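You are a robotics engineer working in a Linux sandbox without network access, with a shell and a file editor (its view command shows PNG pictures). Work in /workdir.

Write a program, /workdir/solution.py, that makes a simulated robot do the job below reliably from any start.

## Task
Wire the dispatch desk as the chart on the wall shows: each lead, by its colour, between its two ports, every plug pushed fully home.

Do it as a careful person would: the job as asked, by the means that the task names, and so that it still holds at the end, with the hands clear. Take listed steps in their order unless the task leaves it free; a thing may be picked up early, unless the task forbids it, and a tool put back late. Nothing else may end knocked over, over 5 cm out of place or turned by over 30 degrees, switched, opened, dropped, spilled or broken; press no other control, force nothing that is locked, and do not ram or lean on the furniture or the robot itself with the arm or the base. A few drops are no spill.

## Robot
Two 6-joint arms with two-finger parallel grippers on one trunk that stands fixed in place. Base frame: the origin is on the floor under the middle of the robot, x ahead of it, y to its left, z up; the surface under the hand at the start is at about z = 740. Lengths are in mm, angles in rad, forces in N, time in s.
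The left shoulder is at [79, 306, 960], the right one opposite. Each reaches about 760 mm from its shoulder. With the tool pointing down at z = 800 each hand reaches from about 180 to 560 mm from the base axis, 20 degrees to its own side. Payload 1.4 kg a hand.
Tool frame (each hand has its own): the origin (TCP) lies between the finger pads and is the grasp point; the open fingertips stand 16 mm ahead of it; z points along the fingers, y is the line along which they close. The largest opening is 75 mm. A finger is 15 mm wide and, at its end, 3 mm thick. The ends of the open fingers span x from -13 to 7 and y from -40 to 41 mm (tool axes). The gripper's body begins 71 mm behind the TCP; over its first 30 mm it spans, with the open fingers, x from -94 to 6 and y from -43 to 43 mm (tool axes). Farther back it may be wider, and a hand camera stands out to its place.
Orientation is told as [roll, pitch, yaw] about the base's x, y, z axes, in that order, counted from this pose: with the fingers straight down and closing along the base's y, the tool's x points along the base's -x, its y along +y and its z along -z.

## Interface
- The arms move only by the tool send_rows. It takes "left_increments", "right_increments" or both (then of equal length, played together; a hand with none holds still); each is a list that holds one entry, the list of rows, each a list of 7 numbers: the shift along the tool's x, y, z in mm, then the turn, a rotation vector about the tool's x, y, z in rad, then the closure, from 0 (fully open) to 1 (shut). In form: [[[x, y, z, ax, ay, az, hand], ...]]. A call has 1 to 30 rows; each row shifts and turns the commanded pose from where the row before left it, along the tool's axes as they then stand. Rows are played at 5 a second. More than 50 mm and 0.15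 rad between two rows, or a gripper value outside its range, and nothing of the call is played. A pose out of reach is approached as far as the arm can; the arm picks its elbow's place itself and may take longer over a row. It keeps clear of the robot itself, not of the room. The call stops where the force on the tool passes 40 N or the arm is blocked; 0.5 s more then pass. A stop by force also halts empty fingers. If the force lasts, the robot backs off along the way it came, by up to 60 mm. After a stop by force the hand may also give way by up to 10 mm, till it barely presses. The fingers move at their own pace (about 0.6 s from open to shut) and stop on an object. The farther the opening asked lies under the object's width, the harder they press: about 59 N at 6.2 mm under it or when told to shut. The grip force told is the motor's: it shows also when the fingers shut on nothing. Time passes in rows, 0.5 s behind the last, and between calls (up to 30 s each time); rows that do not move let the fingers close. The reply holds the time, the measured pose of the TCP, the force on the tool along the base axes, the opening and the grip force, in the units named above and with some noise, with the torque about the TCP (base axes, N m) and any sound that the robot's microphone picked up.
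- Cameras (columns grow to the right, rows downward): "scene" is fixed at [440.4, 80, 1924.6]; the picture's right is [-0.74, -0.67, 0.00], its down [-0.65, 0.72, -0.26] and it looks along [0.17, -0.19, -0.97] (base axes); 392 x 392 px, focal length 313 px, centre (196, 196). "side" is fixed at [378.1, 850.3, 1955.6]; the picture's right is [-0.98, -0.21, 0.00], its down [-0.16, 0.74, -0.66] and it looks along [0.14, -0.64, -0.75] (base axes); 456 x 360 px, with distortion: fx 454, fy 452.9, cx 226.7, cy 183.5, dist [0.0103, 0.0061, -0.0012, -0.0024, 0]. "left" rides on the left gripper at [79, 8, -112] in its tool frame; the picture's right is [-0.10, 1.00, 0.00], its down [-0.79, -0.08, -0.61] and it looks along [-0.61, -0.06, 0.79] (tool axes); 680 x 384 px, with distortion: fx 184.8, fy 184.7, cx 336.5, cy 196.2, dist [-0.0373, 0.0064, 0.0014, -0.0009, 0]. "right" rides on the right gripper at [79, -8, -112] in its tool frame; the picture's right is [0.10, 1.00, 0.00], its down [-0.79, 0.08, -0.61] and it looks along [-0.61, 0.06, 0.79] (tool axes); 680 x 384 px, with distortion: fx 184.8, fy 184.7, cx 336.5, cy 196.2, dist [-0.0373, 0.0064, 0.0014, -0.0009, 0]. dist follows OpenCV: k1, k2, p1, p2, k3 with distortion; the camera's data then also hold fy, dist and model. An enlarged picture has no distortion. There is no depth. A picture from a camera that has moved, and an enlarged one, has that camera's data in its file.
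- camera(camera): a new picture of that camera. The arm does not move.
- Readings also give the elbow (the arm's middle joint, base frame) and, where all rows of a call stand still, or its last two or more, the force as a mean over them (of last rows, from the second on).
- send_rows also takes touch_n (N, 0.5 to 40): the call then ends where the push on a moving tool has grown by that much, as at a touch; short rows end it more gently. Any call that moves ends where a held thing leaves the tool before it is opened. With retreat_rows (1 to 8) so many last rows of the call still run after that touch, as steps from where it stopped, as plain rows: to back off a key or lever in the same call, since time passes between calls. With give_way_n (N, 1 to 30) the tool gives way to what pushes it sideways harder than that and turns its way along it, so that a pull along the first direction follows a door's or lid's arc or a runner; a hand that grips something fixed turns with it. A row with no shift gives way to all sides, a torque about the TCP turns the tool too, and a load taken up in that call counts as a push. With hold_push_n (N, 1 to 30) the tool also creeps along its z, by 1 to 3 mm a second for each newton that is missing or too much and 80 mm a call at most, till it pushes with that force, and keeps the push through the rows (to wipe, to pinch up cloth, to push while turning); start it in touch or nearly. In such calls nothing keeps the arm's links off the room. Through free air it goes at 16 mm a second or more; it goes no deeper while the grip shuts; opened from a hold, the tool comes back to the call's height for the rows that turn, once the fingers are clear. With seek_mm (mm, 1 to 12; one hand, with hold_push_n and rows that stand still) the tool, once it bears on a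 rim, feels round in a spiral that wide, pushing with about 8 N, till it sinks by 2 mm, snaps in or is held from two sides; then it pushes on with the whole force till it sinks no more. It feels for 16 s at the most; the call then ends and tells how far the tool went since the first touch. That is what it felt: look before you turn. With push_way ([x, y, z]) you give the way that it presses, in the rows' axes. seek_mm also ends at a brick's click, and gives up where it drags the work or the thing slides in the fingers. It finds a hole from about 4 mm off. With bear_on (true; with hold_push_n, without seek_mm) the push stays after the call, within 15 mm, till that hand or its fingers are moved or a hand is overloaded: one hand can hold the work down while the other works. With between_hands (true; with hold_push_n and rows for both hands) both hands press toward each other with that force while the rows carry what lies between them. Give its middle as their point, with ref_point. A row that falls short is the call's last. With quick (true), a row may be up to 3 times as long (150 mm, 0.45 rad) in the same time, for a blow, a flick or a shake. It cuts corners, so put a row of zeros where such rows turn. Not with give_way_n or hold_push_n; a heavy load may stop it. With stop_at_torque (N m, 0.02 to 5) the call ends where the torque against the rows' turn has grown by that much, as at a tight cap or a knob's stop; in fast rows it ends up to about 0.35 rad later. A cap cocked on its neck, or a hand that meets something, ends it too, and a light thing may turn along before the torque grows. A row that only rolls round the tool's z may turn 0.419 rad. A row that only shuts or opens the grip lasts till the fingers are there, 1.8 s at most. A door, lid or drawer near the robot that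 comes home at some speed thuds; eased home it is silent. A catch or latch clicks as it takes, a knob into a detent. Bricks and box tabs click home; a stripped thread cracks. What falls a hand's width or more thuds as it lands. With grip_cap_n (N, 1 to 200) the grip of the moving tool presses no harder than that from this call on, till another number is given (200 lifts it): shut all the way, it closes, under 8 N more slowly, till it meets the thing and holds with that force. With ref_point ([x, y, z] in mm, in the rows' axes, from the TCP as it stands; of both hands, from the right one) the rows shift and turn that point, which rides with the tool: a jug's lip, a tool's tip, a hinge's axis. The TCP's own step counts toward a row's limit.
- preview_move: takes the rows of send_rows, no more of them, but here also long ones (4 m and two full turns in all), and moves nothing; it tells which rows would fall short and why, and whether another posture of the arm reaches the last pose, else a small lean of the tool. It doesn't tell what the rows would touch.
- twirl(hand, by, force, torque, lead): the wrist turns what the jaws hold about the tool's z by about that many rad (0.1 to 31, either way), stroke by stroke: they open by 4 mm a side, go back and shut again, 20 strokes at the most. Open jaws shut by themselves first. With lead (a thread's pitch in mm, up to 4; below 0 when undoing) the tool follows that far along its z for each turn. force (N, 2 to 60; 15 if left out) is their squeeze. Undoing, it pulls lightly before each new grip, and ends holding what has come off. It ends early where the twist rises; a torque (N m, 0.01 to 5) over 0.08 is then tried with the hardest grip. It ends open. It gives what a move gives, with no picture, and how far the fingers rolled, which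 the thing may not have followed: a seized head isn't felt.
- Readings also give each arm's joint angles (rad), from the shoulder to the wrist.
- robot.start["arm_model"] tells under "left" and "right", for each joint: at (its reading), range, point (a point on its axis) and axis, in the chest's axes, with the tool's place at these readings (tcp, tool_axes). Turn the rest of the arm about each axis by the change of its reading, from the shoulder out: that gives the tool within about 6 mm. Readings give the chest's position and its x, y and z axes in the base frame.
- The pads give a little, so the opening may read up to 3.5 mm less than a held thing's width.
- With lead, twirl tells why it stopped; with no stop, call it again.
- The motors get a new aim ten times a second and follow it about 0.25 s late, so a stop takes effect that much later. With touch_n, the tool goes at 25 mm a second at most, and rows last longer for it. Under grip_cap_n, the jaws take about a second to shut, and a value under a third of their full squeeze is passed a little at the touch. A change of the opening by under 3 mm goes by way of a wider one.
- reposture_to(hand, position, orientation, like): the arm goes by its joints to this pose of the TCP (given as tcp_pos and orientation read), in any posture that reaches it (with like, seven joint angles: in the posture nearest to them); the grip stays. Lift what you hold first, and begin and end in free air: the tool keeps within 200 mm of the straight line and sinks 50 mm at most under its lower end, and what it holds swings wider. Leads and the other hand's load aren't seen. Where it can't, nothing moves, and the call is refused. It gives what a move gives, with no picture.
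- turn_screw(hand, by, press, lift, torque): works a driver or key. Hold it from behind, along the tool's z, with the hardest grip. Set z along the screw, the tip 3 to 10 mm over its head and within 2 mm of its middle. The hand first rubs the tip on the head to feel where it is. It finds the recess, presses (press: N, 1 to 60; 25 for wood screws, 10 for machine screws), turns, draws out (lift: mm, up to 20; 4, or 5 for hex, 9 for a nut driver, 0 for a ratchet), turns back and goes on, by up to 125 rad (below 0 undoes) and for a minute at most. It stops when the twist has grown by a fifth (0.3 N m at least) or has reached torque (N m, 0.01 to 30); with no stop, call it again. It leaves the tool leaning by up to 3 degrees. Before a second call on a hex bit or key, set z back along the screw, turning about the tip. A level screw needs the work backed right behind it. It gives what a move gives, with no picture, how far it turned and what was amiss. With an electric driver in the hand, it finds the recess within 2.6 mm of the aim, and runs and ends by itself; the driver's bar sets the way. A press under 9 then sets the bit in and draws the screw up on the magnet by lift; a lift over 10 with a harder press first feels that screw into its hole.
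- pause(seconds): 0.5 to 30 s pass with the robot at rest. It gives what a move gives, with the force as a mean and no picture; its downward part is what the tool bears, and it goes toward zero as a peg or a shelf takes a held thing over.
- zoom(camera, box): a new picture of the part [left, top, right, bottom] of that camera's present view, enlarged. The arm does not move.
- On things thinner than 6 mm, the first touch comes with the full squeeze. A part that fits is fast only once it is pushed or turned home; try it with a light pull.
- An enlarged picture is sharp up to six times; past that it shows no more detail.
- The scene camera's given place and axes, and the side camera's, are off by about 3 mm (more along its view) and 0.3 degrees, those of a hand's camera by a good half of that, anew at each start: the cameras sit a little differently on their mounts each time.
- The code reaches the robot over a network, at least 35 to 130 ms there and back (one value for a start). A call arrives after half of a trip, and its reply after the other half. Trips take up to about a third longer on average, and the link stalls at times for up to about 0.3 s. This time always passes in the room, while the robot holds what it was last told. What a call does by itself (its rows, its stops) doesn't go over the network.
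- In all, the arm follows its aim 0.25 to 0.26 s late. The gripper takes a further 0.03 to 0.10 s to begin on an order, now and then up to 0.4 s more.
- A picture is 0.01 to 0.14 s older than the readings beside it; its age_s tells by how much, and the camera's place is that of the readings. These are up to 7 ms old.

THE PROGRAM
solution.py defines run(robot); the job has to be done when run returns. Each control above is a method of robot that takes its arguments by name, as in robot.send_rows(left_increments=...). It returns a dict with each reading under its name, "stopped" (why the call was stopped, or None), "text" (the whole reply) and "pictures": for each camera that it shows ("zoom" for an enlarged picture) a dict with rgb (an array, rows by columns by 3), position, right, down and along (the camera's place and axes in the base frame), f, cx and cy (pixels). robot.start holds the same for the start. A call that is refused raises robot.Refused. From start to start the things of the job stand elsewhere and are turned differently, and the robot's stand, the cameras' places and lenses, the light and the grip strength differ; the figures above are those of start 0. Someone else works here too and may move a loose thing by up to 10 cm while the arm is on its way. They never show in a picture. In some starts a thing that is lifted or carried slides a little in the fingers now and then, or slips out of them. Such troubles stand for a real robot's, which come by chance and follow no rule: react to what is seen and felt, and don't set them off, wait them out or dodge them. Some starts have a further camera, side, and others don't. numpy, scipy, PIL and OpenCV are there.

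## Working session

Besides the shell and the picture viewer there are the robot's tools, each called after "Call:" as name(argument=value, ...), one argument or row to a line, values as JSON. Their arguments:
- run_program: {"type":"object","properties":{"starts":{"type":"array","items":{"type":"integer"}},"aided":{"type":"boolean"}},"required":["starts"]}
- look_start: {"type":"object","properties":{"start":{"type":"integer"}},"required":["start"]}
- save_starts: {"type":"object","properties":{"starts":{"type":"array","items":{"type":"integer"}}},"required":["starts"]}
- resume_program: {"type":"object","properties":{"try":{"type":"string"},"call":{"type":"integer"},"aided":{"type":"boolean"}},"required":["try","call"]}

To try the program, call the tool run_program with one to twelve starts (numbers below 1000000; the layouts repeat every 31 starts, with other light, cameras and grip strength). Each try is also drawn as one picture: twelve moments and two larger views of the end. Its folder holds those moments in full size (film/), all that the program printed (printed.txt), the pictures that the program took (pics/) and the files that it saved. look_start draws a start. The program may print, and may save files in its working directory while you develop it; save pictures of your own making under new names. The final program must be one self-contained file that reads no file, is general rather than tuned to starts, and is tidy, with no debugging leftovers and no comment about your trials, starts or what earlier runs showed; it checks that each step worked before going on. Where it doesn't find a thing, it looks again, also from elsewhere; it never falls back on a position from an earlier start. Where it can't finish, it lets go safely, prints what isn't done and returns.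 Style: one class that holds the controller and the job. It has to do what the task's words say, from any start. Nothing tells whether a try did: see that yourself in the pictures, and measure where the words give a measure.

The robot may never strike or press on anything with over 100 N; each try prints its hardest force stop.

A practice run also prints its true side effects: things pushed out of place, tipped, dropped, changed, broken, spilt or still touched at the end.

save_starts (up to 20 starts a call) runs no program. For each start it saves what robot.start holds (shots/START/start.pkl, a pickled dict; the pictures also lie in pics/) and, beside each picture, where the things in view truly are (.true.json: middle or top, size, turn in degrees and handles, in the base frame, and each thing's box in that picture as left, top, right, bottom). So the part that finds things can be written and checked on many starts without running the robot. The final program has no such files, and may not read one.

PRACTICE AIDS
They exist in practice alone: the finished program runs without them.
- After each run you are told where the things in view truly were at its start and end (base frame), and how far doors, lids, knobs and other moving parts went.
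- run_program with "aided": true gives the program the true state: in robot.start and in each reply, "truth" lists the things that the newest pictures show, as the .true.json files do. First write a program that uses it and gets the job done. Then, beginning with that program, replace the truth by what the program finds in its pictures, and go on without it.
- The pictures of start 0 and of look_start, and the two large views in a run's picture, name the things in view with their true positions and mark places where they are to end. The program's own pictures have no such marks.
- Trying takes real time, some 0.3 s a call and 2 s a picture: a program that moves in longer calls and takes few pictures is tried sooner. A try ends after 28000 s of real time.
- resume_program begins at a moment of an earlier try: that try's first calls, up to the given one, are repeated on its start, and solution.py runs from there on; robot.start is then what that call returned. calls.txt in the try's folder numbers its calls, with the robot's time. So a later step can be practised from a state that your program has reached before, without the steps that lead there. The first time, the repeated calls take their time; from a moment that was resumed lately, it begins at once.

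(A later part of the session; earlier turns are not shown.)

```bash
cd /workdir && sed -n 1,350p src/n_job.py
```

```text
    # ---- finding the devices

    def look_at_front(self, hand, name, yaw):
        """Measures a front from a slant, which also teaches the filter about the arm."""
        front = apply(self.device(name), (0, 0, DEVICES[name].level))
        for slant in (yaw, yaw / 2, 0):
            tool = leaning(front + about("z", slant) @ (-115, 0, 80), slant, 35)
            if self.room(hand, tool) > 0.05 and clearance(apply(tool, hand_shape(75)), self.obstacles()) > 15:
                self.travel(hand, tool)
                self.track(hand, self.close_view(hand, front, 320))
                return

    def find_devices(self):
        """Each hand scans the row of devices, and once takes a closer look at those on its side."""
        for across, hand in product((170, 300, 20, 430), self.hands):
            if self.sought or not hand.taught:
                self.park()
                hand.opening = 75.0
                self.travel(hand, leaning((350, across * hand.side, DESK + 165), 0, 38))
                picture = self.close_view(hand, apply(self.tool(hand), (-45, 0, 190)), 600)
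                if self.sought:
                    self.discover(hand, picture)
                shown = sorted(self.track(hand, picture), key=lambda name: -hand.side * self.device(name)[1, 3])
                if not hand.taught:
                    hand.taught = bool(shown)
                    for name, yaw in zip(shown + shown, (45, -45)):
                        self.look_at_front(hand, name, yaw * hand.side)
        self.sought.clear()
        self.registered = False

    # ---- mapping the desk

    def shadows(self, camera, points):
        """The part of a grid of desk points that the obstacles hide from a camera."""
        hidden = np.zeros(points.shape[:2], np.uint8)
        for frame, low, high in self.obstacles():
            spots = cast(camera, apply(frame, corners(*zip(low, high)))) - points[0, 0]
            cv2.fillConvexPoly(hidden, cv2.convexHull(np.int32(spots[:, 1::-1].round())), 1)
        return hidden > 0

    def survey(self):
        """Maps the desk before the devices from above."""
        self.park()
        fronts = np.array([self.device(name)[:2, 3] for name in self.known])
        points = desk_points(np.round(fronts.min(0) - (310, 230)), np.round(fronts.max(0) + (60, 200)))
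        scene = self.robot.start["pictures"]["scene"]
        pixels, tiles = project(scene, apply(inverse(camera_pose(scene)), points)), []
        for own in np.array_split(np.arange(points.shape[1]), 3):
            wide = slice(max(own[0] - 35, 0), own[-1] + 35)
            first, last = pixels[:, wide].min((0, 1)), pixels[:, wide].max((0, 1))
            picture = self.enlarged("scene", (first + last) / 2, len(scene["rgb"]) / (last - first).max())
            tiles.append(Record(picture=picture, own=own, wide=wide))
        self.desk = Record(points=points, tiles=tiles)
        self.draw_map()
        if not self.registered:
            self.register()
            self.draw_map()

    def draw_map(self):
        """Marks the bare desk, its front edge, the part that is free of things and the leads on it."""
        desk, top = self.desk, np.zeros(self.desk.points.shape, np.float32)
        for tile in desk.tiles:
            desk.camera = tile.camera = shifted(camera_pose(tile.picture), (*self.state[self.scene], 0))
            view = self.view("scene", tile.picture, tile.camera, "black")
            top[:, tile.own] = seen_at(view, view.balanced, desk.points[:, tile.own])
        hidden = self.shadows(desk.camera, desk.points)
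        desk.tints = np.log(blur(top, 1.0) / DESK_COLOUR + 0.01)
        desk.bare = (np.ptp(desk.tints, axis=2) < 0.1) & (np.abs(desk.tints[..., 1] + 0.3) < 0.5)
        desk.edge = desk.points[np.argmax(desk.bare.mean(1) > 0.6), 0, 0]
        desk.front = np.median([self.device(name)[0, 3] for name in self.known])
        things = ndimage.maximum_filter(ndimage.uniform_filter(np.float32(desk.bare | hidden), 31) < 0.04, 35)
        desk.free = ~ndimage.maximum_filter(hidden, 7) & ~things & (desk.points[..., 0] >= desk.edge) & top.any(2)
        desk.leads = {colour: np.float32(likeness(top, colour) * desk.free) for colour in CHART}

    def register(self):
        """Ties the view from above to the hands' view, by the devices' fronts and the power box's sides."""
        def residual(state):
            moved = state - self.state
            return np.array([(moved[self.devices[name][:2]] - moved[self.scene]) @ normal - offset
                             for name, normal, offset in edges]) / 3

        desk, edges = self.desk, []
        sides = [(name, self.device(name), 45, ~desk.bare, (inverse(self.device(name)) @ desk.camera)[0, 3] > 0)
                 for name in sorted(self.known)]
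        if "power" in self.known:
            box, (_, width, height) = self.device("power"), DEVICES["power"].size
            lid = np.median(self.on_map(desk.tints, cast(desk.camera, apply(box, corners(35, range(-40, 41), height)))), 0)
            sides += [("power", box @ flat(35, way * (width / 2 - 4), -90 * way, 0), 10,
                       np.abs(desk.tints - lid).max(2) < 0.14, True) for way in (1, -1)]
        for name, frame, span, cover, at_top in sides:
            spots = apply(frame, corners(range(-45, 45), np.linspace(-span, span, 15), DEVICES[name].size[2] * at_top))
            profile = self.on_map(cover, cast(desk.camera, spots)).reshape(15, -1).mean(0)
            steps = np.convolve(profile, np.repeat([0.1, -0.1], 10), "valid")
            if steps.max() > 0.6:
                edges.append((name, frame[:2, 0], steps.argmax() - 35.5))
        if edges:
            self.state, self.doubt, _ = self.revised([self.scene, *self.devices.values()], residual)
        self.registered = True

    def on_map(self, image, points):
        spots = np.atleast_2d(points)[None, :, :2] - self.desk.points[0, 0, :2]
        return sample(np.float32(image), spots[..., ::-1])[0]

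    def distance_map(self, colour):
        """How far each place on the desk is from all but the lead of this colour."""
        others = sum(lead for name, lead in self.desk.leads.items() if name != colour)
        return ndimage.distance_transform_edt(self.desk.free & (blur(others, 1.0) < 0.4))

    def unseated(self, colour, camera, plugs):
        """Leaves out those of the plugs seen by a camera that are in a port."""
        seats = cast(camera, np.reshape([middle_of(self.port_pose(port)) for port in self.ports
                                         if port.filled and port.colour == colour], (-1, 3)))
        return [plug for plug in plugs if abs(heading(plug.pose)) > 40
                or (np.linalg.norm(seats - middle_of(plug.pose), axis=1) > 22).all()]

    def search_from_above(self, colour):
        """The loose plugs of a colour in the last survey's pictures."""
        plugs = []
        for tile, kind in product(self.desk.tiles, {port.kind for port in self.open_ports(colour)}):
            plugs += find_lying(self.view("scene", tile.picture, tile.camera, colour), kind,
                                self.desk.points[:, tile.wide], self.desk.free[:, tile.wide])
        return self.unseated(colour, self.desk.camera, plugs)

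    def search_by_hand(self, colour):
        """Looks over the desk with the hand cameras, for plugs that are hidden from above."""
        points, plugs = self.desk.points, []
        for hand in self.hands:
            hand.opening = 75.0
            for y in np.linspace(*points[0, [0, -1], 1], 9)[1::2]:
                if y * hand.side >= 0:
                    self.travel(hand, leaning((self.desk.front - 110, y, DESK + 190), 0, 8))
                    picture = self.close_view(hand, (self.desk.front - 120, y, DESK), 520)
                    self.track(hand, picture)
                    view = self.view(hand.name, picture, self.camera(hand), colour)
                    allowed = (points[..., 0] > self.desk.edge - 10) & ~self.shadows(view.camera, points)
                    for kind in {port.kind for port in self.open_ports(colour)}:
                        plugs += self.unseated(colour, view.camera, find_lying(view, kind, points, allowed))
            self.park()
        return plugs

    # ---- planning

    def open_ports(self, colour):
        return [port for port in self.ports
                if port.colour == colour and not port.filled and port.device in self.known]

    def partner(self, port):
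        return next(other for other in self.ports if other.colour == port.colour and other is not port)

    def lies_under(self, colour, other):
        """Whether a lead is seen in pieces that the other lead joins up."""
        def pieces(mask):
            return (np.bincount(ndimage.label(mask, np.ones((3, 3)))[0][own]) > 40).sum()

        own = self.desk.leads[colour] > 0.3
        cover = ndimage.maximum_filter(self.desk.leads[other] > 0.3, 5) & ndimage.maximum_filter(own, 25)
        return pieces(own | cover) < pieces(own)

    def harm(self, colour, other):
        """How much wiring a lead hinders a loose one: by lifting it, dragging over it or looping over its plugs."""
        own, others = (self.desk.leads[name] + 1e-6 for name in (colour, other))
        first, second = (self.port_pose(port)[:2, 3] for port in self.ports if port.colour == colour)
        run = np.linspace(-1, 1, 41)[:, None]
        loop = (first + second + (first - second) * np.sin(run * np.pi / 2)) / 2 - (1 - run ** 2) * (140, 0)
        gap = self.on_map(ndimage.distance_transform_edt(blur(others, 3.5) < 0.65), loop).min()
        beyond = np.subtract(*(ndimage.center_of_mass(lead ** 2)[0] for lead in (others, own)))
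        return 2 * self.lies_under(colour, other) + ramp(gap, 40, 10) + 0.5 * ramp(beyond, -20, 20)

    def next_lead(self):
        """A lead that is begun comes first, else the first in the order that does the least harm."""
        def cost(order):
            ports = self.open_ports(order[0])
            begun = len(ports) == 1 or any(port.plug_seen is not None for port in ports)
            return sum(harms[pair] for pair in combinations(order, 2)) - 5 * begun + 0.6 * self.setbacks[order[0]]

        loose = [colour for colour in CHART if self.open_ports(colour) and self.setbacks[colour] < 16]
        harms = {pair: self.harm(*pair) for pair in permutations(loose, 2)}
        return min(permutations(loose), key=cost)[0] if loose else None

    def assign(self, colour, plugs):
        """Pairs a lead's open ports with the plugs that are to go into them."""
        def misfit(port, plug):
            place = middle_of(plug.pose)
            cost = 300 * (1 - plug.merit) + 0.00015 * min(abs(place[1] - self.port_pose(port)[1, 3]), 600) ** 2
            if port.plug_seen is not None:
                cost += 0.4 * min(np.linalg.norm(place - port.plug_seen), 120)
            return cost + 70 * sum(same_plug(plug.pose, old.plug) for old in self.tried if old.phantom)

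        options = [[(port, plug) for plug in plugs if plug.kind == port.kind] for port in self.open_ports(colour)]
        choices = [[pair] for pairs in options for pair in pairs]
        if len(options) == 2:
            choices += [[one, other] for one, other in product(*options)
                        if not same_plug(one[1].pose, other[1].pose)]
        return min([[]] + choices, key=lambda choice: sum(misfit(*pair) - 230 for pair in choice))

    def can_plug(self, hand, port, tool_on_plug, margin):
        """Whether a hand that holds a plug like this reaches the port and stays clear of the device."""
        home = self.port_pose(port) @ tool_on_plug
        before = self.port_pose(port) @ pose(None, (-60, 0, 25)) @ tool_on_plug
        shape = apply(home, hand_shape(16))
        return (self.room(hand, home) > 0.1 + margin / 200 and self.room(hand, before) > 0.03 + margin / 200
                and clearance(shape, self.obstacles()) > margin and shape[:, 2].min() > DESK + 10)

    def can_grasp(self, hand, tool):
        """The joint room of a grasp, and how near the hand comes to things on its way down."""
        room = self.room(hand, tool)
        if room >= 0.06:
            room = min(room, self.room(hand, shifted(tool, UP * HOVER)))
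        if room < 0.06:
            return room, -99.0
        shape = apply(tool, hand_shape(28))
        return room, clearance(np.vstack([shape + UP * rise for rise in range(0, 80, 10)]), self.obstacles())

    def clutter(self, colour, kind, plug, at):
        """How much else lies where the fingers would grip a plug; a cable close along it counts as 1."""
        half = PLUGS[kind].width / 2
        spots = corners(np.arange(-8, 9) - at, np.arange(-half - 9, half + 9.1), 0)
        beside = np.abs(spots[:, 1]) - half
        cover = sum(self.on_map(lead, apply(plug, spots)) * (name != colour or np.sign(beside - 4))
                    for name, lead in self.desk.leads.items())
        return min(2.0, ramp(cover, 0.3, 0.8) @ (ramp(beside, 9, 4) * (beside > -2)) / 65)

    def best_grasp(self, port, plug):
        """The best way to take a plug: fit for plugging if that can be had, else for laying it aside."""
        level = lying(plug.kind, middle_of(plug.pose), heading(plug.pose))
        clutter = {at: self.clutter(port.colour, plug.kind, level, at) for at in (GRIP_AT, 23, 14, 7)}
        tried = [old for old in self.tried if old.port.colour == port.colour and same_plug(level, old.plug)]
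        options = []
        for hand, lean, yaw, at, tilt in product(self.hands, (LEAN, LEAN + 6, 20, 0, -20), (0, 180), clutter,
                                                 (0, 14, -14)):
            on_plug = grasp_on(PLUGS[plug.kind].height, yaw, lean, at)
            tool = level @ pose(about("x", tilt)) @ on_plug
            room, space = self.can_grasp(hand, tool)
            if space < 0:
                continue
            crowded = clutter[at] >= 0.25
            direct = (lean >= LEAN and yaw == 0 and at >= GRIP_AT and not (crowded and plug.kind == "barrel")
                      and self.can_plug(hand, port, on_plug, 7.0))
            way = (hand.name, lean, yaw, at, tilt)
            cost = (abs(at - GRIP_AT) * 4 + lean - LEAN + 150 * clutter[at] + 6 * abs(tilt) if direct else
                    110 + abs(at - 14) + abs(lean - 10) / 2 + yaw / 3 + 60 * clutter[at] + 3 * abs(tilt))
            cost += 300 * max(0, 0.18 - room) + 10 * max(0, 14 - space)
            cost += sum(12 * sum(new == before for new, before in zip(way, old.way)) for old in tried)
            options.append(Record(hand=hand, port=port, way=way, plug=level, tool=tool, cost=cost, phantom=False,
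                                  gap=6.0 if clutter[at] > 0.03 else 10.0, crowded=crowded))
        return min(options, key=lambda grasp: grasp.cost, default=None)

    def next_grasp(self, pairs):
        """Chooses among a lead's plugs; the end that pulls the other after it is the better."""
        grasps = [grasp for grasp in (self.best_grasp(*pair) for pair in pairs) if grasp and grasp.cost < 400]
        return min(grasps, default=None, key=lambda grasp: grasp.cost - sum(
            np.linalg.norm(middle_of(plug.pose) - self.port_pose(grasp.port)[:3, 3])
            for port, plug in pairs if port is not grasp.port))

    def resting_place(self, hand, port):
        """Where to lay the held plug so that a hand can take it for plugging.

        A plug that is held on its side is set on an edge, from where it falls flat.
        """
        on_plug, here = inverse(self.held(hand)), hand.plug.taken_from
        wanted = grasp_on(PLUGS[port.kind].height, 0, LEAN, GRIP_AT)
        takers = [taker for taker in self.hands if self.room(taker, self.port_pose(port) @ wanted) > 0.12]
        before = apply(self.port_pose(port), (-130, 0, 0))[:2]
        anchor = apply(self.port_pose(self.partner(port)), (-TAIL - 30, 0, 0))[:2]
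        spots = corners(np.arange(self.desk.edge + 90, self.desk.front - 75, 11),
                        self.desk.points[0, 80:-80:17, 1], 0)[:, :2]
        moves = spots - middle_of(here)[:2]
        costs = (0.4 * np.linalg.norm(moves, axis=1) + 0.4 * np.maximum(0, -moves @ here[:2, 0])
                 + 0.35 * np.linalg.norm(spots - before, axis=1)
                 + 4 * np.maximum(0, 32 - self.on_map(self.distance_map(port.colour), spots)))
        if self.partner(port).filled:
            slack = max(np.linalg.norm(place - anchor) for place in (middle_of(here)[:2], before))
            costs += 8 * np.maximum(0, np.linalg.norm(spots - anchor, axis=1) - max(slack - 30, 150))
        options = []
        for index, yaw, roll in product(np.argsort(costs)[:180:3], range(-120, 121, 20),
                                        (38, -38) if hand.plug.on_side else (0,)):
            spot = lying(port.kind, spots[index], yaw, 0, 90 + np.sign(roll) * 90 - roll if roll else 0)
            room, space = self.can_grasp(hand, spot @ on_plug)
            if space < 14:
                continue
            ease = max([self.room(taker, spot @ pose(about("x", roll - 180 * (roll > 0))) @ wanted)
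                        for taker in takers], default=0)
            level = lying(port.kind, spots[index], yaw)
            ease -= max(0, 18 - clearance(apply(level @ wanted, hand_shape(28)), self.obstacles())) / 30
            untwists = roll * (level[:2, 1] @ (anchor - spots[index])) * (-1) ** (port.rolls // 2) <= 0
            options.append((costs[index] + 0.5 * abs(wrap(yaw - heading(here))) + 0.1 * abs(yaw)
                            + 400 * max(0, 0.4 - ease) + 200 * max(0, 0.15 - room) + 150 * (not untwists)
                            + 150 * self.clutter(port.colour, port.kind, level, GRIP_AT), spot))
        return min(options, key=lambda option: option[0], default=(0, here))[1]

    # ---- taking a plug and laying it down

    def look_at_lying(self, hand, colour, kinds, guess):
        picture = self.close_view(hand, middle_of(guess), 150)
        view = self.view(hand.name, picture, self.camera(hand), colour)
        fits = [fit_lying(view, kind, [lying(kind, middle_of(guess), heading(guess) + yaw)
                                       for yaw in (*range(-24, 25, 6), 170, 180, 190)],
                          grid((26, 1.3), (26, 1.3), (0, 1))) for kind in kinds]
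        if max(fit.merit for fit in fits) < 0.96:
            fits = [fit_tilted(view, fit) for fit in fits]
        return max(fits, key=lambda fit: fit.merit)

    def descend(self, hand, tool, lowest=-7.0):
        """Lowers the tool through a pose until it bears lightly on something; returns how far above it ends."""
        rise = self.tool(hand)[2, 3] - tool[2, 3]
        for _ in range(12):
            self.steer(hand, shifted(tool, UP * max(min(rise - 3.5, 0.55 * rise), lowest)), max(3.0, rise / 5))
            before, rise = rise, self.tool(hand)[2, 3] - tool[2, 3]
            lag = self.read_tool(hand)[2, 3] - hand.aim[2, 3]
            if rise < lowest + 0.7 or lag > (4 if before - rise < 1.2 else 6.5) + np.clip(rise - 2, 0, 9) / 3:
                break
        if lag > 4:
            self.command(hand, self.read_angles(hand) + self.tension(hand) * 3 / lag)
        return rise

    def reach_down(self, hand, tool, opening, level=DESK):
        """Sets the fingertips on what lies at this level, the tool having this pose as seen from above."""
        hand.opening = opening
        tool = shifted(tool, UP * (level - apply(tool, hand_shape(round(opening)))[:, 2].min()))
        rise = self.descend(hand, tool)
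        if rise > 8.5:
            raise RuntimeError("something lies under the fingers")
        return shifted(tool, UP * rise)

    def close_on(self, hand, expected):
        """Grips a plug; where more is caught, the fingers slide down close along it and grip again."""
        width = self.grip(hand, 0.0)
        if width > expected - 0.4:
            self.grip(hand, width + 7)
            tool = self.tool(hand)
            self.command(hand, self.angles_for(hand, shifted(tool, UP * 8)))
            self.grip(hand, expected + 2.5)
            self.command(hand, self.angles_for(hand, shifted(tool, -UP * 3)), 4.0)
            width = self.grip(hand, 0.0)
        return width + PAD_GIVE

    def take(self, grasp):
        """Grips a plug and lifts it; returns the port that this plug turns out to be for.

        Where it lies crowded, the fingers feel for its top and grip it above the cables beside it.
        """
        hand, colour, (_, lean, yaw, at, tilt) = grasp.hand, grasp.port.colour, grasp.way
        ports = {port.kind: port for port in self.open_ports(colour) + [grasp.port]}
        hand.opening = 40.0
        self.travel(hand, shifted(grasp.tool, UP * HOVER))
        plug = self.look_at_lying(hand, colour, ports, grasp.plug)
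        direction, pitch, roll = attitude(plug.pose)
        if plug.merit < 0.6 or abs(wrap(direction - heading(grasp.plug))) > 90:
            grasp.phantom = True
```

```bash
cd /workdir && sed -n 351,690p src/n_job.py
```

```text
            raise RuntimeError(f"the {colour} plug does not lie as it was seen")
        across, height = PLUGS[plug.kind].width, PLUGS[plug.kind].height
        if abs(roll) > 55:
            across, height, roll = height, across, roll - np.sign(roll) * 90
        if abs(roll) > 14:
            tilt = np.clip(roll - np.sign(roll) * 10, -30, 30)
        depth = height - 3.5 * grasp.crowded
        on_plug = grasp_on(2 * depth - height, yaw, lean, at)
        tool = turned(middle_of(plug.pose), direction, np.clip(pitch - 5, 0, 15), tilt) @ on_plug
        if self.room(hand, tool) < 0.01:
            raise RuntimeError(f"the {colour} plug lies out of the wrist's reach")
        opening = across + grasp.gap + abs(roll - tilt) / 6
        if grasp.crowded:
            on_top = self.reach_down(hand, tool, 2.0, DESK + height)
            self.command(hand, self.angles_for(hand, shifted(on_top, UP * 3)))
            self.grip(hand, opening)
            self.descend(hand, shifted(on_top, -UP * depth), 0.0)
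        else:
            self.reach_down(hand, tool, opening)
        width = self.close_on(hand, across)
        if not 8.5 < width < 21:
            raise RuntimeError(f"the fingers did not close on the {colour} plug")
        misfit, kind, on_side = min((abs(size - width) + 0.5 * (kind != plug.kind), kind, on_side) for kind in ports
                                    for on_side, size in enumerate((PLUGS[kind].width, PLUGS[kind].height)))
        if misfit > 1.4:
            kind, on_side = plug.kind, across < height
        gripped = self.tool(hand) @ inverse(on_plug) @ pose(about("x", 90 * on_side))
        gripped[2, 3] += (middle_of(plug.pose) - middle_of(gripped))[2] / 2
        hand.plug = Record(colour=colour, kind=kind, on_side=on_side, least_opening=7.0, taken_from=gripped,
                           square=misfit <= 1.4 and not on_side and not (grasp.crowded and kind == "barrel"),
                           in_camera=inverse(self.camera(hand)) @ gripped)
        self.command(hand, self.angles_for(hand, shifted(self.tool(hand), UP * HOVER)), 12.0)
        self.check_hold(hand)
        return ports[kind]

    def measure_hold(self, hand, picture=None, least=0.6):
        """Fits the plug between the fingers, and keeps that fit if it scores well enough."""
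        plug, prior = hand.plug, self.camera(hand) @ hand.plug.in_camera
        picture = picture or self.close_view(hand, middle_of(prior), 75)
        fit = fit_held(self.view(hand.name, picture, self.camera(hand), plug.colour), plug.kind, prior)
        if fit.score > least:
            plug.in_camera = inverse(self.camera(hand)) @ fit.pose
        return fit.score

    def let_go(self, hand):
        """Opens the fingers a little and draws them back."""
        hand.plug = None
        self.grip(hand, np.clip(self.readings[f"{hand.name}_opening"] + 12, 20.0, 40.0))
        drawn = self.tool(hand) @ pose(None, (0, 0, -24))
        back, up = (self.angles_for(hand, tool) for tool in (drawn, shifted(drawn, UP * 22)))
        self.play(hand, self.ramp_to(hand, joint_angles(hand.arm, hand.aim), back, 9.0)
                  + self.ramp_to(hand, back, up, 12.0))

    def lay_down(self, hand, port):
        spot = self.resting_place(hand, port)
        tool = spot @ inverse(self.held(hand))
        port.rolls += hand.plug.on_side
        self.travel(hand, shifted(tool, UP * 20))
        self.descend(hand, tool)
        self.let_go(hand)
        port.plug_seen = middle_of(spot)

    def cable_grasp(self, colour, goal):
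        """A hand and a pose of its tool for gripping a lead's cable near a place."""
        spots, directions = find_cable(self.desk.leads[colour], self.desk.points)
        if len(spots) == 0:
            raise RuntimeError(f"the {colour} lead is nowhere on the desk")
        costs = (np.abs(np.linalg.norm(spots - goal(spots), axis=1) - 30 - 15 * (self.setbacks[colour] % 4))
                 + 8 * np.maximum(0, 20 - self.on_map(self.distance_map(colour), spots)))
        for index in np.argsort(costs)[::6]:
            for lean, hand, yaw in product((0, 20, -20), self.hands, (0, 180)):
                tool = flat(*spots[index, :2], directions[index] + yaw) @ grasp_on(0, 0, lean, 0)
                room, space = self.can_grasp(hand, tool)
                if room > 0.2 and space > 12:
                    return hand, tool, spots[index]
        raise RuntimeError(f"the {colour} lead is out of reach")

    def tug(self, colour, pairs):
        """Draws a lead by its cable into the open, when its plug cannot be seen or taken."""
        def loose_end(spots):
            if pairs:
                return middle_of(pairs[0][1].pose)
            if spots[:, 0].min() < self.desk.edge + 12:
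                return spots[spots[:, 0].argmin()]
            return spots[np.linalg.norm(spots - anchor, axis=1).argmax()]

        port = self.open_ports(colour)[0]
        anchor = apply(self.port_pose(self.partner(port)), (-TAIL - 20, 0, 0))
        hand, tool, spot = self.cable_grasp(colour, loose_end)
        hand.opening = 40.0
        self.travel(hand, shifted(tool, UP * HOVER))
        view = self.view(hand.name, self.close_view(hand, spot, 150), self.camera(hand), colour)
        points = desk_points(spot - 35, spot + 35) - UP * 3.5
        seen = find_cable(seen_at(view, view.like, points), points)[0] - spot
        if len(seen) == 0:
            raise RuntimeError(f"the {colour} cable does not lie where it was seen")
        tool = shifted(tool, seen[np.linalg.norm(seen, axis=1).argmin()] * (1, 1, 0))
        self.reach_down(hand, tool, 18.0)
        self.grip(hand, 0.0)
        goal = np.array([self.desk.front - 120, np.clip(self.port_pose(port)[1, 3], spot[1] - 120, spot[1] + 120),
                         spot[2]])
        if self.partner(port).filled:
            reach = np.linalg.norm(spot - anchor) / np.linalg.norm(goal - anchor)
            goal[:2] = (anchor + (goal - anchor) * min(1.0, 0.9 * reach))[:2]
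        self.travel(hand, shifted(tool, (goal - spot) / 3 + UP * 70))
        self.travel(hand, shifted(tool, goal - spot + UP * 15), 130.0)
        self.let_go(hand)
        port.plug_seen = None

    # ---- plugging

    def tip(self, hand, port):
        """Where the held plug's tip is: how deep in the port, and how far left of it and above it."""
        return apply(inverse(self.port_pose(port)) @ self.tool(hand) @ self.held(hand),
                     (PLUGS[port.kind].tip[0], 0, 0))

    def tool_at(self, hand, port, tip):
        """The tool's pose that holds the plug square to its port, with the tip at this place."""
        return (self.port_pose(port) @ pose(None, np.subtract(tip, (PLUGS[port.kind].tip[0], 0, 0)))
                @ inverse(self.held(hand)))

    def line_of_sight(self, hand):
        """The way from the camera to the held plug's tip, in the plug's axes, per mm of depth."""
        way = (PLUGS[hand.plug.kind].tip[0], 0, 0) - inverse(hand.plug.in_camera)[:3, 3]
        return way / way[0]

    def look_at_port(self, hand, port, width, fresh=None):
        """Measures the port's front; returns the picture."""
        picture = self.close_view(hand, apply(self.port_pose(port), (0, 0.2 * port.across, -8)), width)
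        if port.device not in self.track(hand, picture, fresh) and not fresh:
            self.loosen(self.devices[port.device], (12, 12, 6))
            if port.device not in self.track(hand, picture):
                return None
        return picture

    def bring(self, hand, port):
        """Carries the plug to a little before its port, stopping beside it to measure the front."""
        side = np.sign(apply(inverse(self.port_pose(port)), self.port_pose(self.partner(port))[:3, 3])[1])
        lowest = 75.0 if self.partner(port).filled or port.kind == "net" else 110.0
        self.loosen(self.devices[port.device], (1, 1, 0.5))
        for tip in ((-55, 32 * side, 25), (-55, -32 * side, 40)):
            self.travel(hand, self.tool_at(hand, port, tip), lowest)
            if self.look_at_port(hand, port, 240):
                self.steer(hand, self.tool_at(hand, port, (-30, 0, 14)), 12.0)
                return
        self.sought.add(port.device)
        raise RuntimeError(f"the {port.device} is not where it was")

    def aim(self, hand, port, offset):
        """Moves the tip up to the mouth of the port.

        It goes along the camera's line of sight, so that an error in the plug's distance does no harm.
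        """
        for depth in (-16, -10):
            self.steer(hand, self.tool_at(hand, port, offset + depth * self.line_of_sight(hand)))
        self.measure_hold(hand, self.look_at_port(hand, port, 140, port.device), 1.15)
        sight = self.line_of_sight(hand)
        for depth in (-7, -5, -4, -3.5, -3.2, -3, -3):
            self.steer(hand, self.tool_at(hand, port, offset + depth * sight))
            tip = self.tip(hand, port)
            if depth > -6 and np.abs(tip - offset - tip[0] * sight).max() < 0.5:
                break

    def feed(self, hand, port, offset):
        """Goes on until the tip meets resistance."""
        tension, sight = self.tension(hand), self.line_of_sight(hand)
        for depth in (2, 5, 8, 11, 14):
            tip = offset + np.r_[depth, min(depth, 3) * sight[1:]]
            self.command(hand, self.angles_for(hand, self.tool_at(hand, port, tip)) + tension, 3.0)
            if self.tip(hand, port)[0] < depth - 2.5:
                break

    def press(self, hand, port, push, down=0.0):
        """Winds up the soft joints so that the tip pushes into the port and down, the plug staying square."""
        tool = self.tool_at(hand, port, self.tip(hand, port))
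        force = self.port_pose(port)[:3, :3] @ (push, 0, -down)
        point = apply(self.held(hand), (PLUGS[port.kind].tip[0] - 2, 0, 0))
        angles = (self.angles_for(hand, tool)
                  + joint_torques(hand.arm, joint_angles(hand.arm, tool), force, point) / STIFFNESS)
        played = self.play(hand, self.ramp_to(hand, joint_angles(hand.arm, hand.aim), angles, 40.0))
        self.check_hold(hand)
        return played

    def push_home(self, hand, port):
        """Pushes ever harder, and also down so that the device stays put; returns whether it snapped."""
        self.heard.discard("snap")
        first = self.tip(hand, port)
        for push in (5, 8, 11, 13, 15, 17, 19, 21):
            played = self.press(hand, port, push, 1.1 * (push - 5))
            moved = self.tip(hand, port) - first
            depth = moved[0] - FLEX * (push - 3)
            if ("snap" in self.heard or not played or abs(moved[1]) > 5 or moved[2] < -5
                    or depth > PLUGS[port.kind].tip[0] + 2 or (push >= 13 and depth < 0.7)):
                break
        self.press(hand, port, 0.0)
        self.loosen(self.devices[port.device], (2, 1.5, 1))
        return "snap" in self.heard

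    def back_out(self, hand, port):
        """Pulls lightly; returns whether the plug came free, which one that is home does not."""
        first = self.tip(hand, port)[0]
        for pull in (2.0, 3.5, 5.0, 6.5, 8.0):
            self.press(hand, port, -pull, -0.7 * pull)
            if self.tip(hand, port)[0] + FLEX * pull < first - 4:
                self.command(hand, self.angles_for(hand, self.tool_at(hand, port, (-30, 0, 10))), 15.0)
                return True
        self.press(hand, port, 0.0)
        return False

    def plug_in(self, hand, port):
        for again in range(3):
            if again:
                over_desk = self.port_pose(port) @ pose(about("y", 22), (-70, 0, 5)) @ inverse(self.held(hand))
                self.travel(hand, over_desk, 0.0)
                self.measure_hold(hand)
            offset = AIMS[port.misses % len(AIMS)]
            self.bring(hand, port)
            self.aim(hand, port, offset)
            if not self.can_plug(hand, port, inverse(self.held(hand)), -3.0):
                break
            self.feed(hand, port, offset)
            if self.push_home(hand, port) or not self.back_out(hand, port):
                port.filled, port.plug_seen = True, None
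                self.let_go(hand)
                return
            port.misses += 1
        raise RuntimeError(f"the {port.colour} plug did not go into the {port.device}")

    # ---- checking the plugs that are in

    def shows_plug(self, port):
        """Whether the last survey shows the lead's colour before this port."""
        spots = apply(self.port_pose(port), corners(range(-28, -13, 2), (-3, 0, 3), 3)
                      + grid((0, 1), (14, 2), (0, 1))[:, None])
        views = [self.view("scene", tile.picture, tile.camera, port.colour) for tile in self.desk.tiles]
        return max(seen_at(view, view.like, spots).mean(1).max() for view in views) > 0.6

    def inspect(self, port):
        """Looks closely at a plug that may have come loose, and pushes it home again if it still hangs in."""
        on_plug = grasp_on(PLUGS[port.kind].height, 0, LEAN, GRIP_AT)
        hand = max(self.hands, key=lambda each: self.room(each, self.port_pose(port) @ on_plug))
        if not all(other.parked for other in self.hands if other is not hand):
            self.park()
        hand.opening, port.inspected = 40.0, True
        self.travel(hand, self.port_pose(port) @ pose(None, (-25, 0, 75)) @ on_plug)
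        picture = self.look_at_port(hand, port, 200)
        if not picture:
            self.sought.add(port.device)
            raise RuntimeError(f"the {port.device} is not where it was")
        home = self.port_pose(port)
        score, plug = search_plug(self.view(hand.name, picture, self.camera(hand), port.colour), port.kind,
                                  [home @ pose(None, (-5, 0, 0))], grid((7, 0.5), (2, 0.5), (0, 1)) @ home[:3, :3].T)[0]
        if score < 0.2:
            port.filled = False
        elif (inverse(home) @ plug)[0, 3] < -2.5:
            hand.opening = PLUGS[port.kind].width + 12
            for shift in ((-10, 0, 25), (-3, 0, 8), (0, 0, 0)):
                self.steer(hand, plug @ pose(None, shift) @ on_plug, 15.0)
            self.grip(hand, 0.0)
            hand.plug = Record(colour=port.colour, kind=port.kind, least_opening=7.0,
                               in_camera=inverse(on_plug @ self.camera_on_tool(hand)))
            port.filled = self.push_home(hand, port) or not self.back_out(hand, port)
            self.let_go(hand)

    def check_plugs(self):
        """Inspects the plugs that are in doubt; returns whether there were any."""
        if "pop" in self.heard:
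            self.heard.discard("pop")
            self.in_doubt = [port for port in self.ports if port.filled]
        self.in_doubt = self.in_doubt or [port for port in self.ports
                                          if port.filled and not port.inspected and not self.shows_plug(port)]
        any_in_doubt = bool(self.in_doubt)
        self.in_doubt.sort(key=lambda port: self.port_pose(port)[1, 3])
        while self.in_doubt:
            self.inspect(self.in_doubt.pop())
        return any_in_doubt

    # ---- the job

    def handle(self, grasp):
        """Takes one plug, and plugs it in or lays it where it can be taken for that."""
        hand = grasp.hand
        self.tried.append(grasp)
        port = self.take(grasp)
        try:
            if hand.plug.square and self.can_plug(hand, port, inverse(self.held(hand)), 0.0):
                self.measure_hold(hand)
                if self.can_plug(hand, port, inverse(self.held(hand)), 1.0):
                    self.plug_in(hand, port)
        finally:
            if hand.plug:
                self.lay_down(hand, port)

    def work_on(self, colour):
        """Brings a lead one step on."""
        self.setbacks[colour] += 1
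        pairs = (self.assign(colour, self.search_from_above(colour))
                 or self.assign(colour, self.search_by_hand(colour)))
        grasp = self.next_grasp(pairs)
        if grasp:
            self.handle(grasp)
        else:
            self.tug(colour, pairs)

    def step(self):
        """Looks at the desk and does the next thing; returns whether there was anything to do."""
        if self.sought:
            self.find_devices()
        if not self.known:
            return False
        self.survey()
        if self.check_plugs():
            return True
        colour = self.next_lead()
        if colour:
            self.work_on(colour)
        return bool(colour)

    def run(self):
        for _ in range(80):
            try:
                if not self.step():
                    break
            except (RuntimeError, self.robot.Refused) as setback:
                print(f"Trying again: {setback}.")
                for hand in self.hands:
                    if not hand.parked:
                        self.let_go(hand)
        for port in self.ports:
            if not port.filled:
                print(f"Not done: the {port.colour} lead is not in the {port.device}'s {port.label} port.")
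```

```bash
cd /workdir && cat build.sh && cat dev/trace.py && ls tools runs
```

```text
#!/bin/bash
cd /workdir
if [ "$1" = dev ]; then cat src/*.py dev/trace.py $2 > solution.py; else cat src/*.py > solution.py; printf '\n\ndef run(robot):\n    DeskWiring(robot).run()\n' >> solution.py; fi
python -m py_compile solution.py


import pickle, time, traceback, copy
np.set_printoptions(precision=1,suppress=True,linewidth=200)
CAP=1000
def extra(st): return [l for l in st['text'].split('\n') if not l.startswith(('left_','right_','t:','chest','left joints','right joints','stops so far'))]
def show(T): return np.r_[T[:3,3],np.degrees(turn_vector(T[:3,:3]))]
class Enough(BaseException): pass
class Proxy:
    def __init__(s,r,start=None,n=0): s.r=r; s.start=start or r.start; s.Refused=r.Refused; s.n=n; s.truth=r.start.get('truth'); s.t0=r.start['t']; s.dead=False
    def __getattr__(s,k):
        def call(**kw):
            if s.dead: raise Enough()
            s.n+=1; out=getattr(s.r,k)(**kw); s.truth=out.get('truth',s.truth); s.dead=out.get('t',0)>s.t0+CAP
            return out
        return call
class Traced(DeskWiring):
    def __init__(s,robot):
        super().__init__(Proxy(robot)); s.open()
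    def open(s): s.f=open('trace.txt','w'); s.log=[]; s.moves=[]; s.stack=[]; s.snaps={}; s.truths={}
    def snap(s): s.snaps[s.robot.n]=copy.deepcopy({k:v for k,v in vars(s).items() if k not in('robot','f','log','moves','stack','snaps','truths','desk','readings')})
    def say(s,*a): print(f"[{s.robot.n} {s.readings['t']:.0f}]"+' '*len(s.stack),*a,file=s.f,flush=True)
    def true_plug(s,h,colour=None,dev=None):
        colour=colour or h.plug.colour
        T=[t for t in s.robot.truth or [] if t['name']==colour+' plug']
        if not T: return ''
        t=min(T,key=lambda t:np.linalg.norm(t['centre']-s.tool(h)[:3,3]))
        return f"TRUE {t['centre']} yaw {wrap(t['yaw']+90)} tilt {t['tilt']} "+' '.join(f"dev {d['centre'][:2]} {wrap(d['yaw']+90)}" for d in s.robot.truth if d['name'].split()[-1]==dev and 'yaw' in d)
    def enlarged(s,name,pixel,factor):
        p=super().enlarged(name,pixel,factor); h={h.name:h for h in s.hands}.get(name)
        s.log.append(dict(n=s.robot.n,name=name,stack=list(s.stack),picture={k:v for k,v in p.items() if k!='rgb'},png=cv2.imencode('.png',p['rgb'])[1].tobytes(),truth=s.robot.truth,state=s.state.copy(),doubt=np.float32(s.doubt),
            camera=s.camera(h) if h else None,tool=s.tool(h) if h else None,plug=dict(vars(h.plug)) if h and h.plug else None,readings={k:v for k,v in s.readings.items() if k not in('pictures','truth','arm_model')},desk=s.desk_colours.get(name),
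            port=dict(vars(s.port)) if getattr(s,'port',None) else None,guess=getattr(s,'guess',None),filled=[p.filled for p in s.ports]))
        return p
    def play(s,h,postures):
        ok=super().play(h,postures); e=extra(s.readings)
        s.moves.append((s.robot.n,h.name,list(s.stack),joint_angles(h.arm,h.aim),s.read_angles(h),s.readings[h.name+'_wrist_force'],len(postures),s.readings[h.name+'_opening'])); s.truths[s.robot.n]=s.robot.truth
        if e: s.say('!',e)
        return ok
def hook(name,before=None,after=None):
    if not hasattr(DeskWiring,name): return
    def f(s,*a,**k):
        if name=='step': s.snap()
        if before: s.say(name,*before(s,*a))
        s.stack.append(name); t=time.process_time()
        try: r=getattr(DeskWiring,name)(s,*a,**k)
        except Exception as e:
            if not getattr(e,'said',0): s.say('SETBACK',e); e.said=1
            raise
        finally: s.stack.pop()
        if after: s.say(name,'->',*after(s,r,*a),f'cpu {time.process_time()-t:.1f}' if time.process_time()-t>1 else '')
        return r
    setattr(Traced,name,f)
def _h(s,g):
    s.port=p=g.port; s.guess=g.plug; return (p.colour,p.device,g.way,g.gap,'CROWDED'*int(g.crowded),round(g.cost),middle_of(g.plug)[:2].round(),round(heading(g.plug)))
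def _i(s,p): s.port=p; return (p.colour,p.device)
brief=lambda r:','.join(f"({f.kind} {middle_of(f.pose)[0]:.0f} {middle_of(f.pose)[1]:.0f} {heading(f.pose):.0f} m{f.merit:.2f})" for f in r)
force=lambda s,h:s.readings[h.name+'_wrist_force']
heldtip=lambda s,h: show(leaning((0,0,0),0,LEAN)@s.held(h))
hook('handle',_h)
hook('tug',lambda s,c,p:(c,len(p)))
hook('inspect',_i,lambda s,r,p:(p.filled,))
hook('discover',None,lambda s,r,*a:(s.known,))
hook('find_devices',None,lambda s,r:[s.state[p].round(1) for n,p in s.devices.items()])
hook('survey',None,lambda s,r:(s.state[s.scene],s.desk.edge,round(s.desk.front)))
hook('register',lambda s:[s.state[p].round(1) for n,p in s.devices.items()],lambda s,r:[s.state[p].round(1) for n,p in s.devices.items()])
hook('search_from_above',None,lambda s,r,c:(c,brief(r),))
hook('search_by_hand',None,lambda s,r,c:(c,brief(r),))
hook('next_grasp',None,lambda s,r,p:(len(p),))
hook('look_at_lying',None,lambda s,r,h,c,*a:(r.kind,round(r.merit,2),apply(r.pose,((PLUGS[r.kind].tip[0]-38)/2,0,0)),np.round(attitude(r.pose)),s.true_plug(h,c)))
hook('grip',None,lambda s,r,h,o:(round(o,1),r,'z',round(apply(s.tool(h),FINGERTIP)[:,2].min()-DESK,1),force(s,h)))
hook('measure_hold',None,lambda s,r,h,*a:(round(r,2),heldtip(s,h)))
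hook('look_at_port',None,lambda s,r,h,p,*a:(bool(r),s.tip(h,p) if h.plug else '',s.state[s.devices[p.device]],s.true_plug(h,p.colour,p.device)))
hook('aim',None,lambda s,r,h,p,o:(o,s.tip(h,p),force(s,h),s.true_plug(h)))
hook('feed',None,lambda s,r,h,p,o:(s.tip(h,p),force(s,h),s.true_plug(h,None,p.device)))
hook('press',None,lambda s,r,h,p,F,*a:(f'F {F:.1f}',s.tip(h,p),show(inverse(s.port_pose(p))@s.tool(h)@s.held(h))[3:],force(s,h),s.true_plug(h,None,p.device)))
hook('push_home',None,lambda s,r,*a:(r,))
hook('back_out',None,lambda s,r,*a:(r,))
hook('resting_place',None,lambda s,r,*a:(middle_of(r).round(),np.round(attitude(r))))
for n in ('step','take','bring','lay_down','let_go','travel','steer'): hook(n)
hook('descend',None,lambda s,r,*a:(round(r,1),))
def go(J):
    try: J.run()
    except Enough: print('time cap')
    except Exception: J.say(traceback.format_exc()); print(traceback.format_exc()[-400:])
    finally:
        pickle.dump((J.log,J.moves,dict(J.robot.start)),open('log.pkl','wb')); pickle.dump(J.snaps,open('snaps.pkl','wb')); pickle.dump(J.truths,open('truths.pkl','wb'))
def resumed(robot,run,n):
    J=Traced.__new__(Traced); vars(J).update(pickle.load(open(f'/workdir/runs/{run}/snaps.pkl','rb'))[n])
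    J.robot=Proxy(robot,pickle.load(open(f'/workdir/runs/{run}/log.pkl','rb'))[2],n); J.readings=robot.start; J.desk=None; J.open()
    return J
def run(robot): go(Traced(robot))
runs:
003_start0
004_start0
005_start0
006_start0
007_start0
008_start1
008_start2
008_start3
008_start4
008_start5
008_start6
009_start5
010_start1
010_start2
011_start0
011_start1
011_start2
011_start3
012_start3
013_start0
013_start1
013_start2
013_start3
014_start4
014_start5
014_start6
014_start7
015_start4
015_start7

tools:
common.py
cond.py
desc.py
ed.py
fake.py
held.py
hover.py
hv.py
lib.py
maps.py
marks.py
mkheld.py
mkheld011.py
mont.py
mv.py
pics.py
show.py
summ.py
t1.py
t10.py
t11.py
t12.py
t13.py
t14.py
t15.py
t16.py
t17.py
t18.py
t2.py
t20.py
t21.py
t22.py
t23.py
t24.py
t25.py
t26.py
t27.py
t28.py
t29.py
t3.py
t30.py
t31.py
t32.py
t33.py
t34.py
t35.py
t36.py
t37.py
t4.py
t5.py
t6.py
t7.py
t8.py
t9.py
```

```bash
cd /workdir && cat tools/cond.py tools/marks.py tools/t35.py tools/lib.py tools/ed.py tools/fake.py | head -150
```

```text
import sys,re
L=open(f'runs/{sys.argv[1]}/trace.txt').read().split('\n'); a,b=map(int,sys.argv[2:4]); pat=sys.argv[4] if len(sys.argv)>4 else 'handle|SETBACK|!|push_home|resting|measure_hold ->'
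for l in L:
    m=re.match(r'\[(\d+) ',l)
    if m and a<=int(m[1])<=b and re.search(pat,l): print(re.sub(r'\.0\b','',re.sub(r' +',' ',l))[:170])
# marks.py RUN:n:device ... : predicted (yellow) and matched (magenta) marks
from t25 import *
ims=[]
for a in sys.argv[1:]:
    run,n,name=a.split(':'); log,moves,st=load(run); e=[e for e in log if e['n']==int(n)][0]
    J,h=setup(e,st); p=pic(e); guess=inverse(J.camera(h))@J.device(name); m=front_marks(p,name,guess); im=p['rgb'].copy()
    for u in project(p,apply(guess,on_front(*front_drawing(name,1)[1][:,:2].T))): cv2.drawMarker(im,tuple(np.int32(u)),(255,255,0),cv2.MARKER_CROSS,7)
    for u,v in zip(m.pixels,project(p,apply(guess,m.places))): cv2.circle(im,tuple(np.int32(u)),2,(255,0,255),-1); cv2.line(im,tuple(np.int32(u)),tuple(np.int32(v)),(255,0,255))
    ims.append(label(im,f'{a} {e["stack"][-2]} d{m.distinct}/{len(m.places)}'))
sheet(ims,int(os.environ.get('C',2)),'view/a.png',float(os.environ.get('S',1)))
from t25 import *
np.set_printoptions(precision=1,suppress=True,linewidth=200)
for run in sys.argv[1:]:
  log,moves,st=load(run)
  for k,e in enumerate(log[:-1]):
    if e['stack'][-1]!='look_at_port': continue
    name=e['port']['device']; J,h=setup(e,st); p=pic(e); guess=inverse(J.camera(h))@J.device(name); m=front_marks(p,name,guess)
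    sc,g2=find_fronts(p,[name],[guess],(25,25))[name]; m2=front_marks(p,name,g2)
    def off(G,m): return (np.median(m.pixels-project(p,apply(G,m.places)),0)*pixel_size(p,G)) if len(m.places) else None
    J.state=log[k+1]['state']; after=inverse(J.camera(h))@J.device(name)
    if e['n']<100 or e['n']>470: print(e['n'],h.name[0],name,e['stack'][-2],f'd{m.distinct}/{len(m.places)} | {sc:.2f} d{m2.distinct}/{len(m2.places)}',off(guess,m2),off(after,m2))
from common import *
import time,os
for f in sorted(glob.glob('/workdir/src/*.py')): pass
exec(''.join(open(f).read() for f in sorted(glob.glob('/workdir/src/*.py'))))
def draw_plug(im,p,kind,G,col=(255,0,255),k=1):
    pl,n,sc=plug_outline(p,kind,G)
    for u in project(p,apply(G,pl)): cv2.circle(im,tuple(np.int32(np.round(((u+.5)*k-.5)*16))),12,col,-1,cv2.LINE_AA,4)
    u=project(p,apply(G,[PLUGS[kind].tip[0],0,0])); cv2.drawMarker(im,tuple(np.int32((u+.5)*k)),col,cv2.MARKER_CROSS,8)
def load(run):
    log,moves,st=pickle.load(open(f'/workdir/runs/{run}/log.pkl','rb')); return log,moves,st
def pic(e):
    p=dict(e['picture']); p['rgb']=cv2.imdecode(np.frombuffer(e['png'],np.uint8),1); return p
def true_plug(e,colour,near):
    T=[t for t in e['truth'] or [] if t['name']==colour+' plug']
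    return min(T,key=lambda t:np.linalg.norm(t['centre']-near)) if T else None
def sheet(ims,cols,out,scale=1.0):
    h=max(i.shape[0] for i in ims); w=max(i.shape[1] for i in ims); rows=-(-len(ims)//cols)
    M=np.zeros((rows*h,cols*w,3),np.uint8)
    for k,i in enumerate(ims): M[k//cols*h:k//cols*h+i.shape[0],k%cols*w:k%cols*w+i.shape[1]]=i
    if scale!=1: M=cv2.resize(M,None,fx=scale,fy=scale,interpolation=cv2.INTER_AREA)
    cv2.imwrite(out,M[:,:,::-1])
def label(im,t,flip=True):
    im=np.ascontiguousarray(im[::-1,::-1] if flip else im)
    cv2.putText(im,t,(4,16),0,0.5,(0,0,0),3); cv2.putText(im,t,(4,16),0,0.5,(0,255,255),1); return im
import re
def sub(path,old,new):
    s=open(path).read(); assert s.count(old)==1,(path,old[:60],s.count(old)); open(path,'w').write(s.replace(old,new))
def method(path,name,new,indent='    '):
    s=open(path).read(); m=re.search(rf'^{indent}def {name}\(.*?(?=^{indent}(def |# ----|@)|\Z)',s,re.S|re.M); assert m,name
    tail=re.search(r'\n*\Z',m.group(0)).group(0)
    open(path,'w').write(s[:m.start()]+(new.strip('\n')+tail if new else '')+s[m.end():])
M,N,D='src/m_core.py','src/n_job.py','src/d_plugs.py'
# dry run of survey + planning on logged scene pictures: fake.py run n
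from t25 import *
exec(open('/workdir/dev/trace.py').read())
def fake(run,n,out=sys.stdout):
    log,moves,st=load(run); es=[e for e in log if n<=e['n']<n+3]; it=iter(es)
    class R:
        start=st; Refused=Exception
        def zoom(s,camera,box): return {'text':'','pictures':{'zoom':pic(next(it))}}
    os.chdir('/tmp'); J=Traced(R()); os.chdir('/workdir'); J.f=out; e=es[0]
    J.state[:len(e['state'])]=e['state']; J.registered=len(J.state)==len(e['state']); J.readings=e['readings']; J.known=set(DEVICES); J.sought=set()
    for p,f in zip(J.ports,e['filled']): p.filled=f
    for h in J.hands: h.parked=True
    J.survey(); return J,e
def mapview(J):
    d=J.desk; top=np.zeros(d.points.shape,np.float32)
    for t in d.tiles: v=J.view('scene',t.picture,t.camera,'black'); top[:,t.own]=seen_at(v,v.balanced,d.points[:,t.own])
    im=np.uint8(np.clip(top*200,0,255)); im[d.free^ndimage.binary_erosion(d.free)]=(255,0,255)
    im[d.leads['white']>0.5]=(0,255,255); return im
if __name__=='__main__':
    ims=[]
    for a in sys.argv[1:]:
        run,n=a.split(':'); J,e=fake(run,int(n)); print('next',J.next_lead(),[J.shows_plug(p) for p in J.ports if p.filled]); ims.append(label(mapview(J),a))
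        for c in CHART:
            if J.open_ports(c):
                pairs=J.assign(c,DeskWiring.search_from_above(J,c)); t=time.time(); g=DeskWiring.next_grasp(J,pairs)
                print(c,brief([p[1] for p in pairs]),g and _h(J,g)[1:4],round(time.time()-t,1))
    sheet(ims,2,'view/a.png',0.65)
```

```bash
cd /workdir && python tools/cond.py 014_start5 470 600 | cut -c1-220 | head -70
```

```text
[475 695] resting_place -> [ 319. -250. 745.] [-60. 0. 0.] cpu 3.7
[488 716] handle white scale ('right', 40, 0, 19, 0) 10 0 [ 316. -254.] -62
[501 736] measure_hold -> 0.73 [ 25.9 -0. -13.7 -0. 2.6 -0.7] 
[507 746] measure_hold -> 0.71 [ 25.6 -0.3 -14.9 -0. 2.6 -0.7] 
[517 756] push_home -> False 
[521 761] measure_hold -> 0.69 [ 25.6 -0.6 -14.4 -0. -0.3 -1.3] 
[527 769] measure_hold -> 0.7 [ 25.6 -0.9 -14.4 -0. -0.3 -1.3] 
[539 781] push_home -> False 
[543 786] measure_hold -> 0.42 [ 25.6 -0.9 -14.4 -0. -0.3 -1.3] 
[549 794] measure_hold -> 0.94 [ 25.5 -1.1 -14.4 -0. -0.3 -1.3] 
[562 807] push_home -> False 
[564 809] resting_place -> [ 341. -250. 745.] [-60. 0. 0.] cpu 2.3
[573 826] SETBACK the white plug did not go into the scale
[579 833] handle white scale ('right', 40, 0, 19, 0) 10 8 [ 340. -249.] -27
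[591 851] measure_hold -> 0.68 [ 25.9 0.6 -21.8 -0. 2.3 0. ] 
[597 859] measure_hold -> 0.77 [ 25.9 0.6 -21.8 0. 2.3 0. ] 
```

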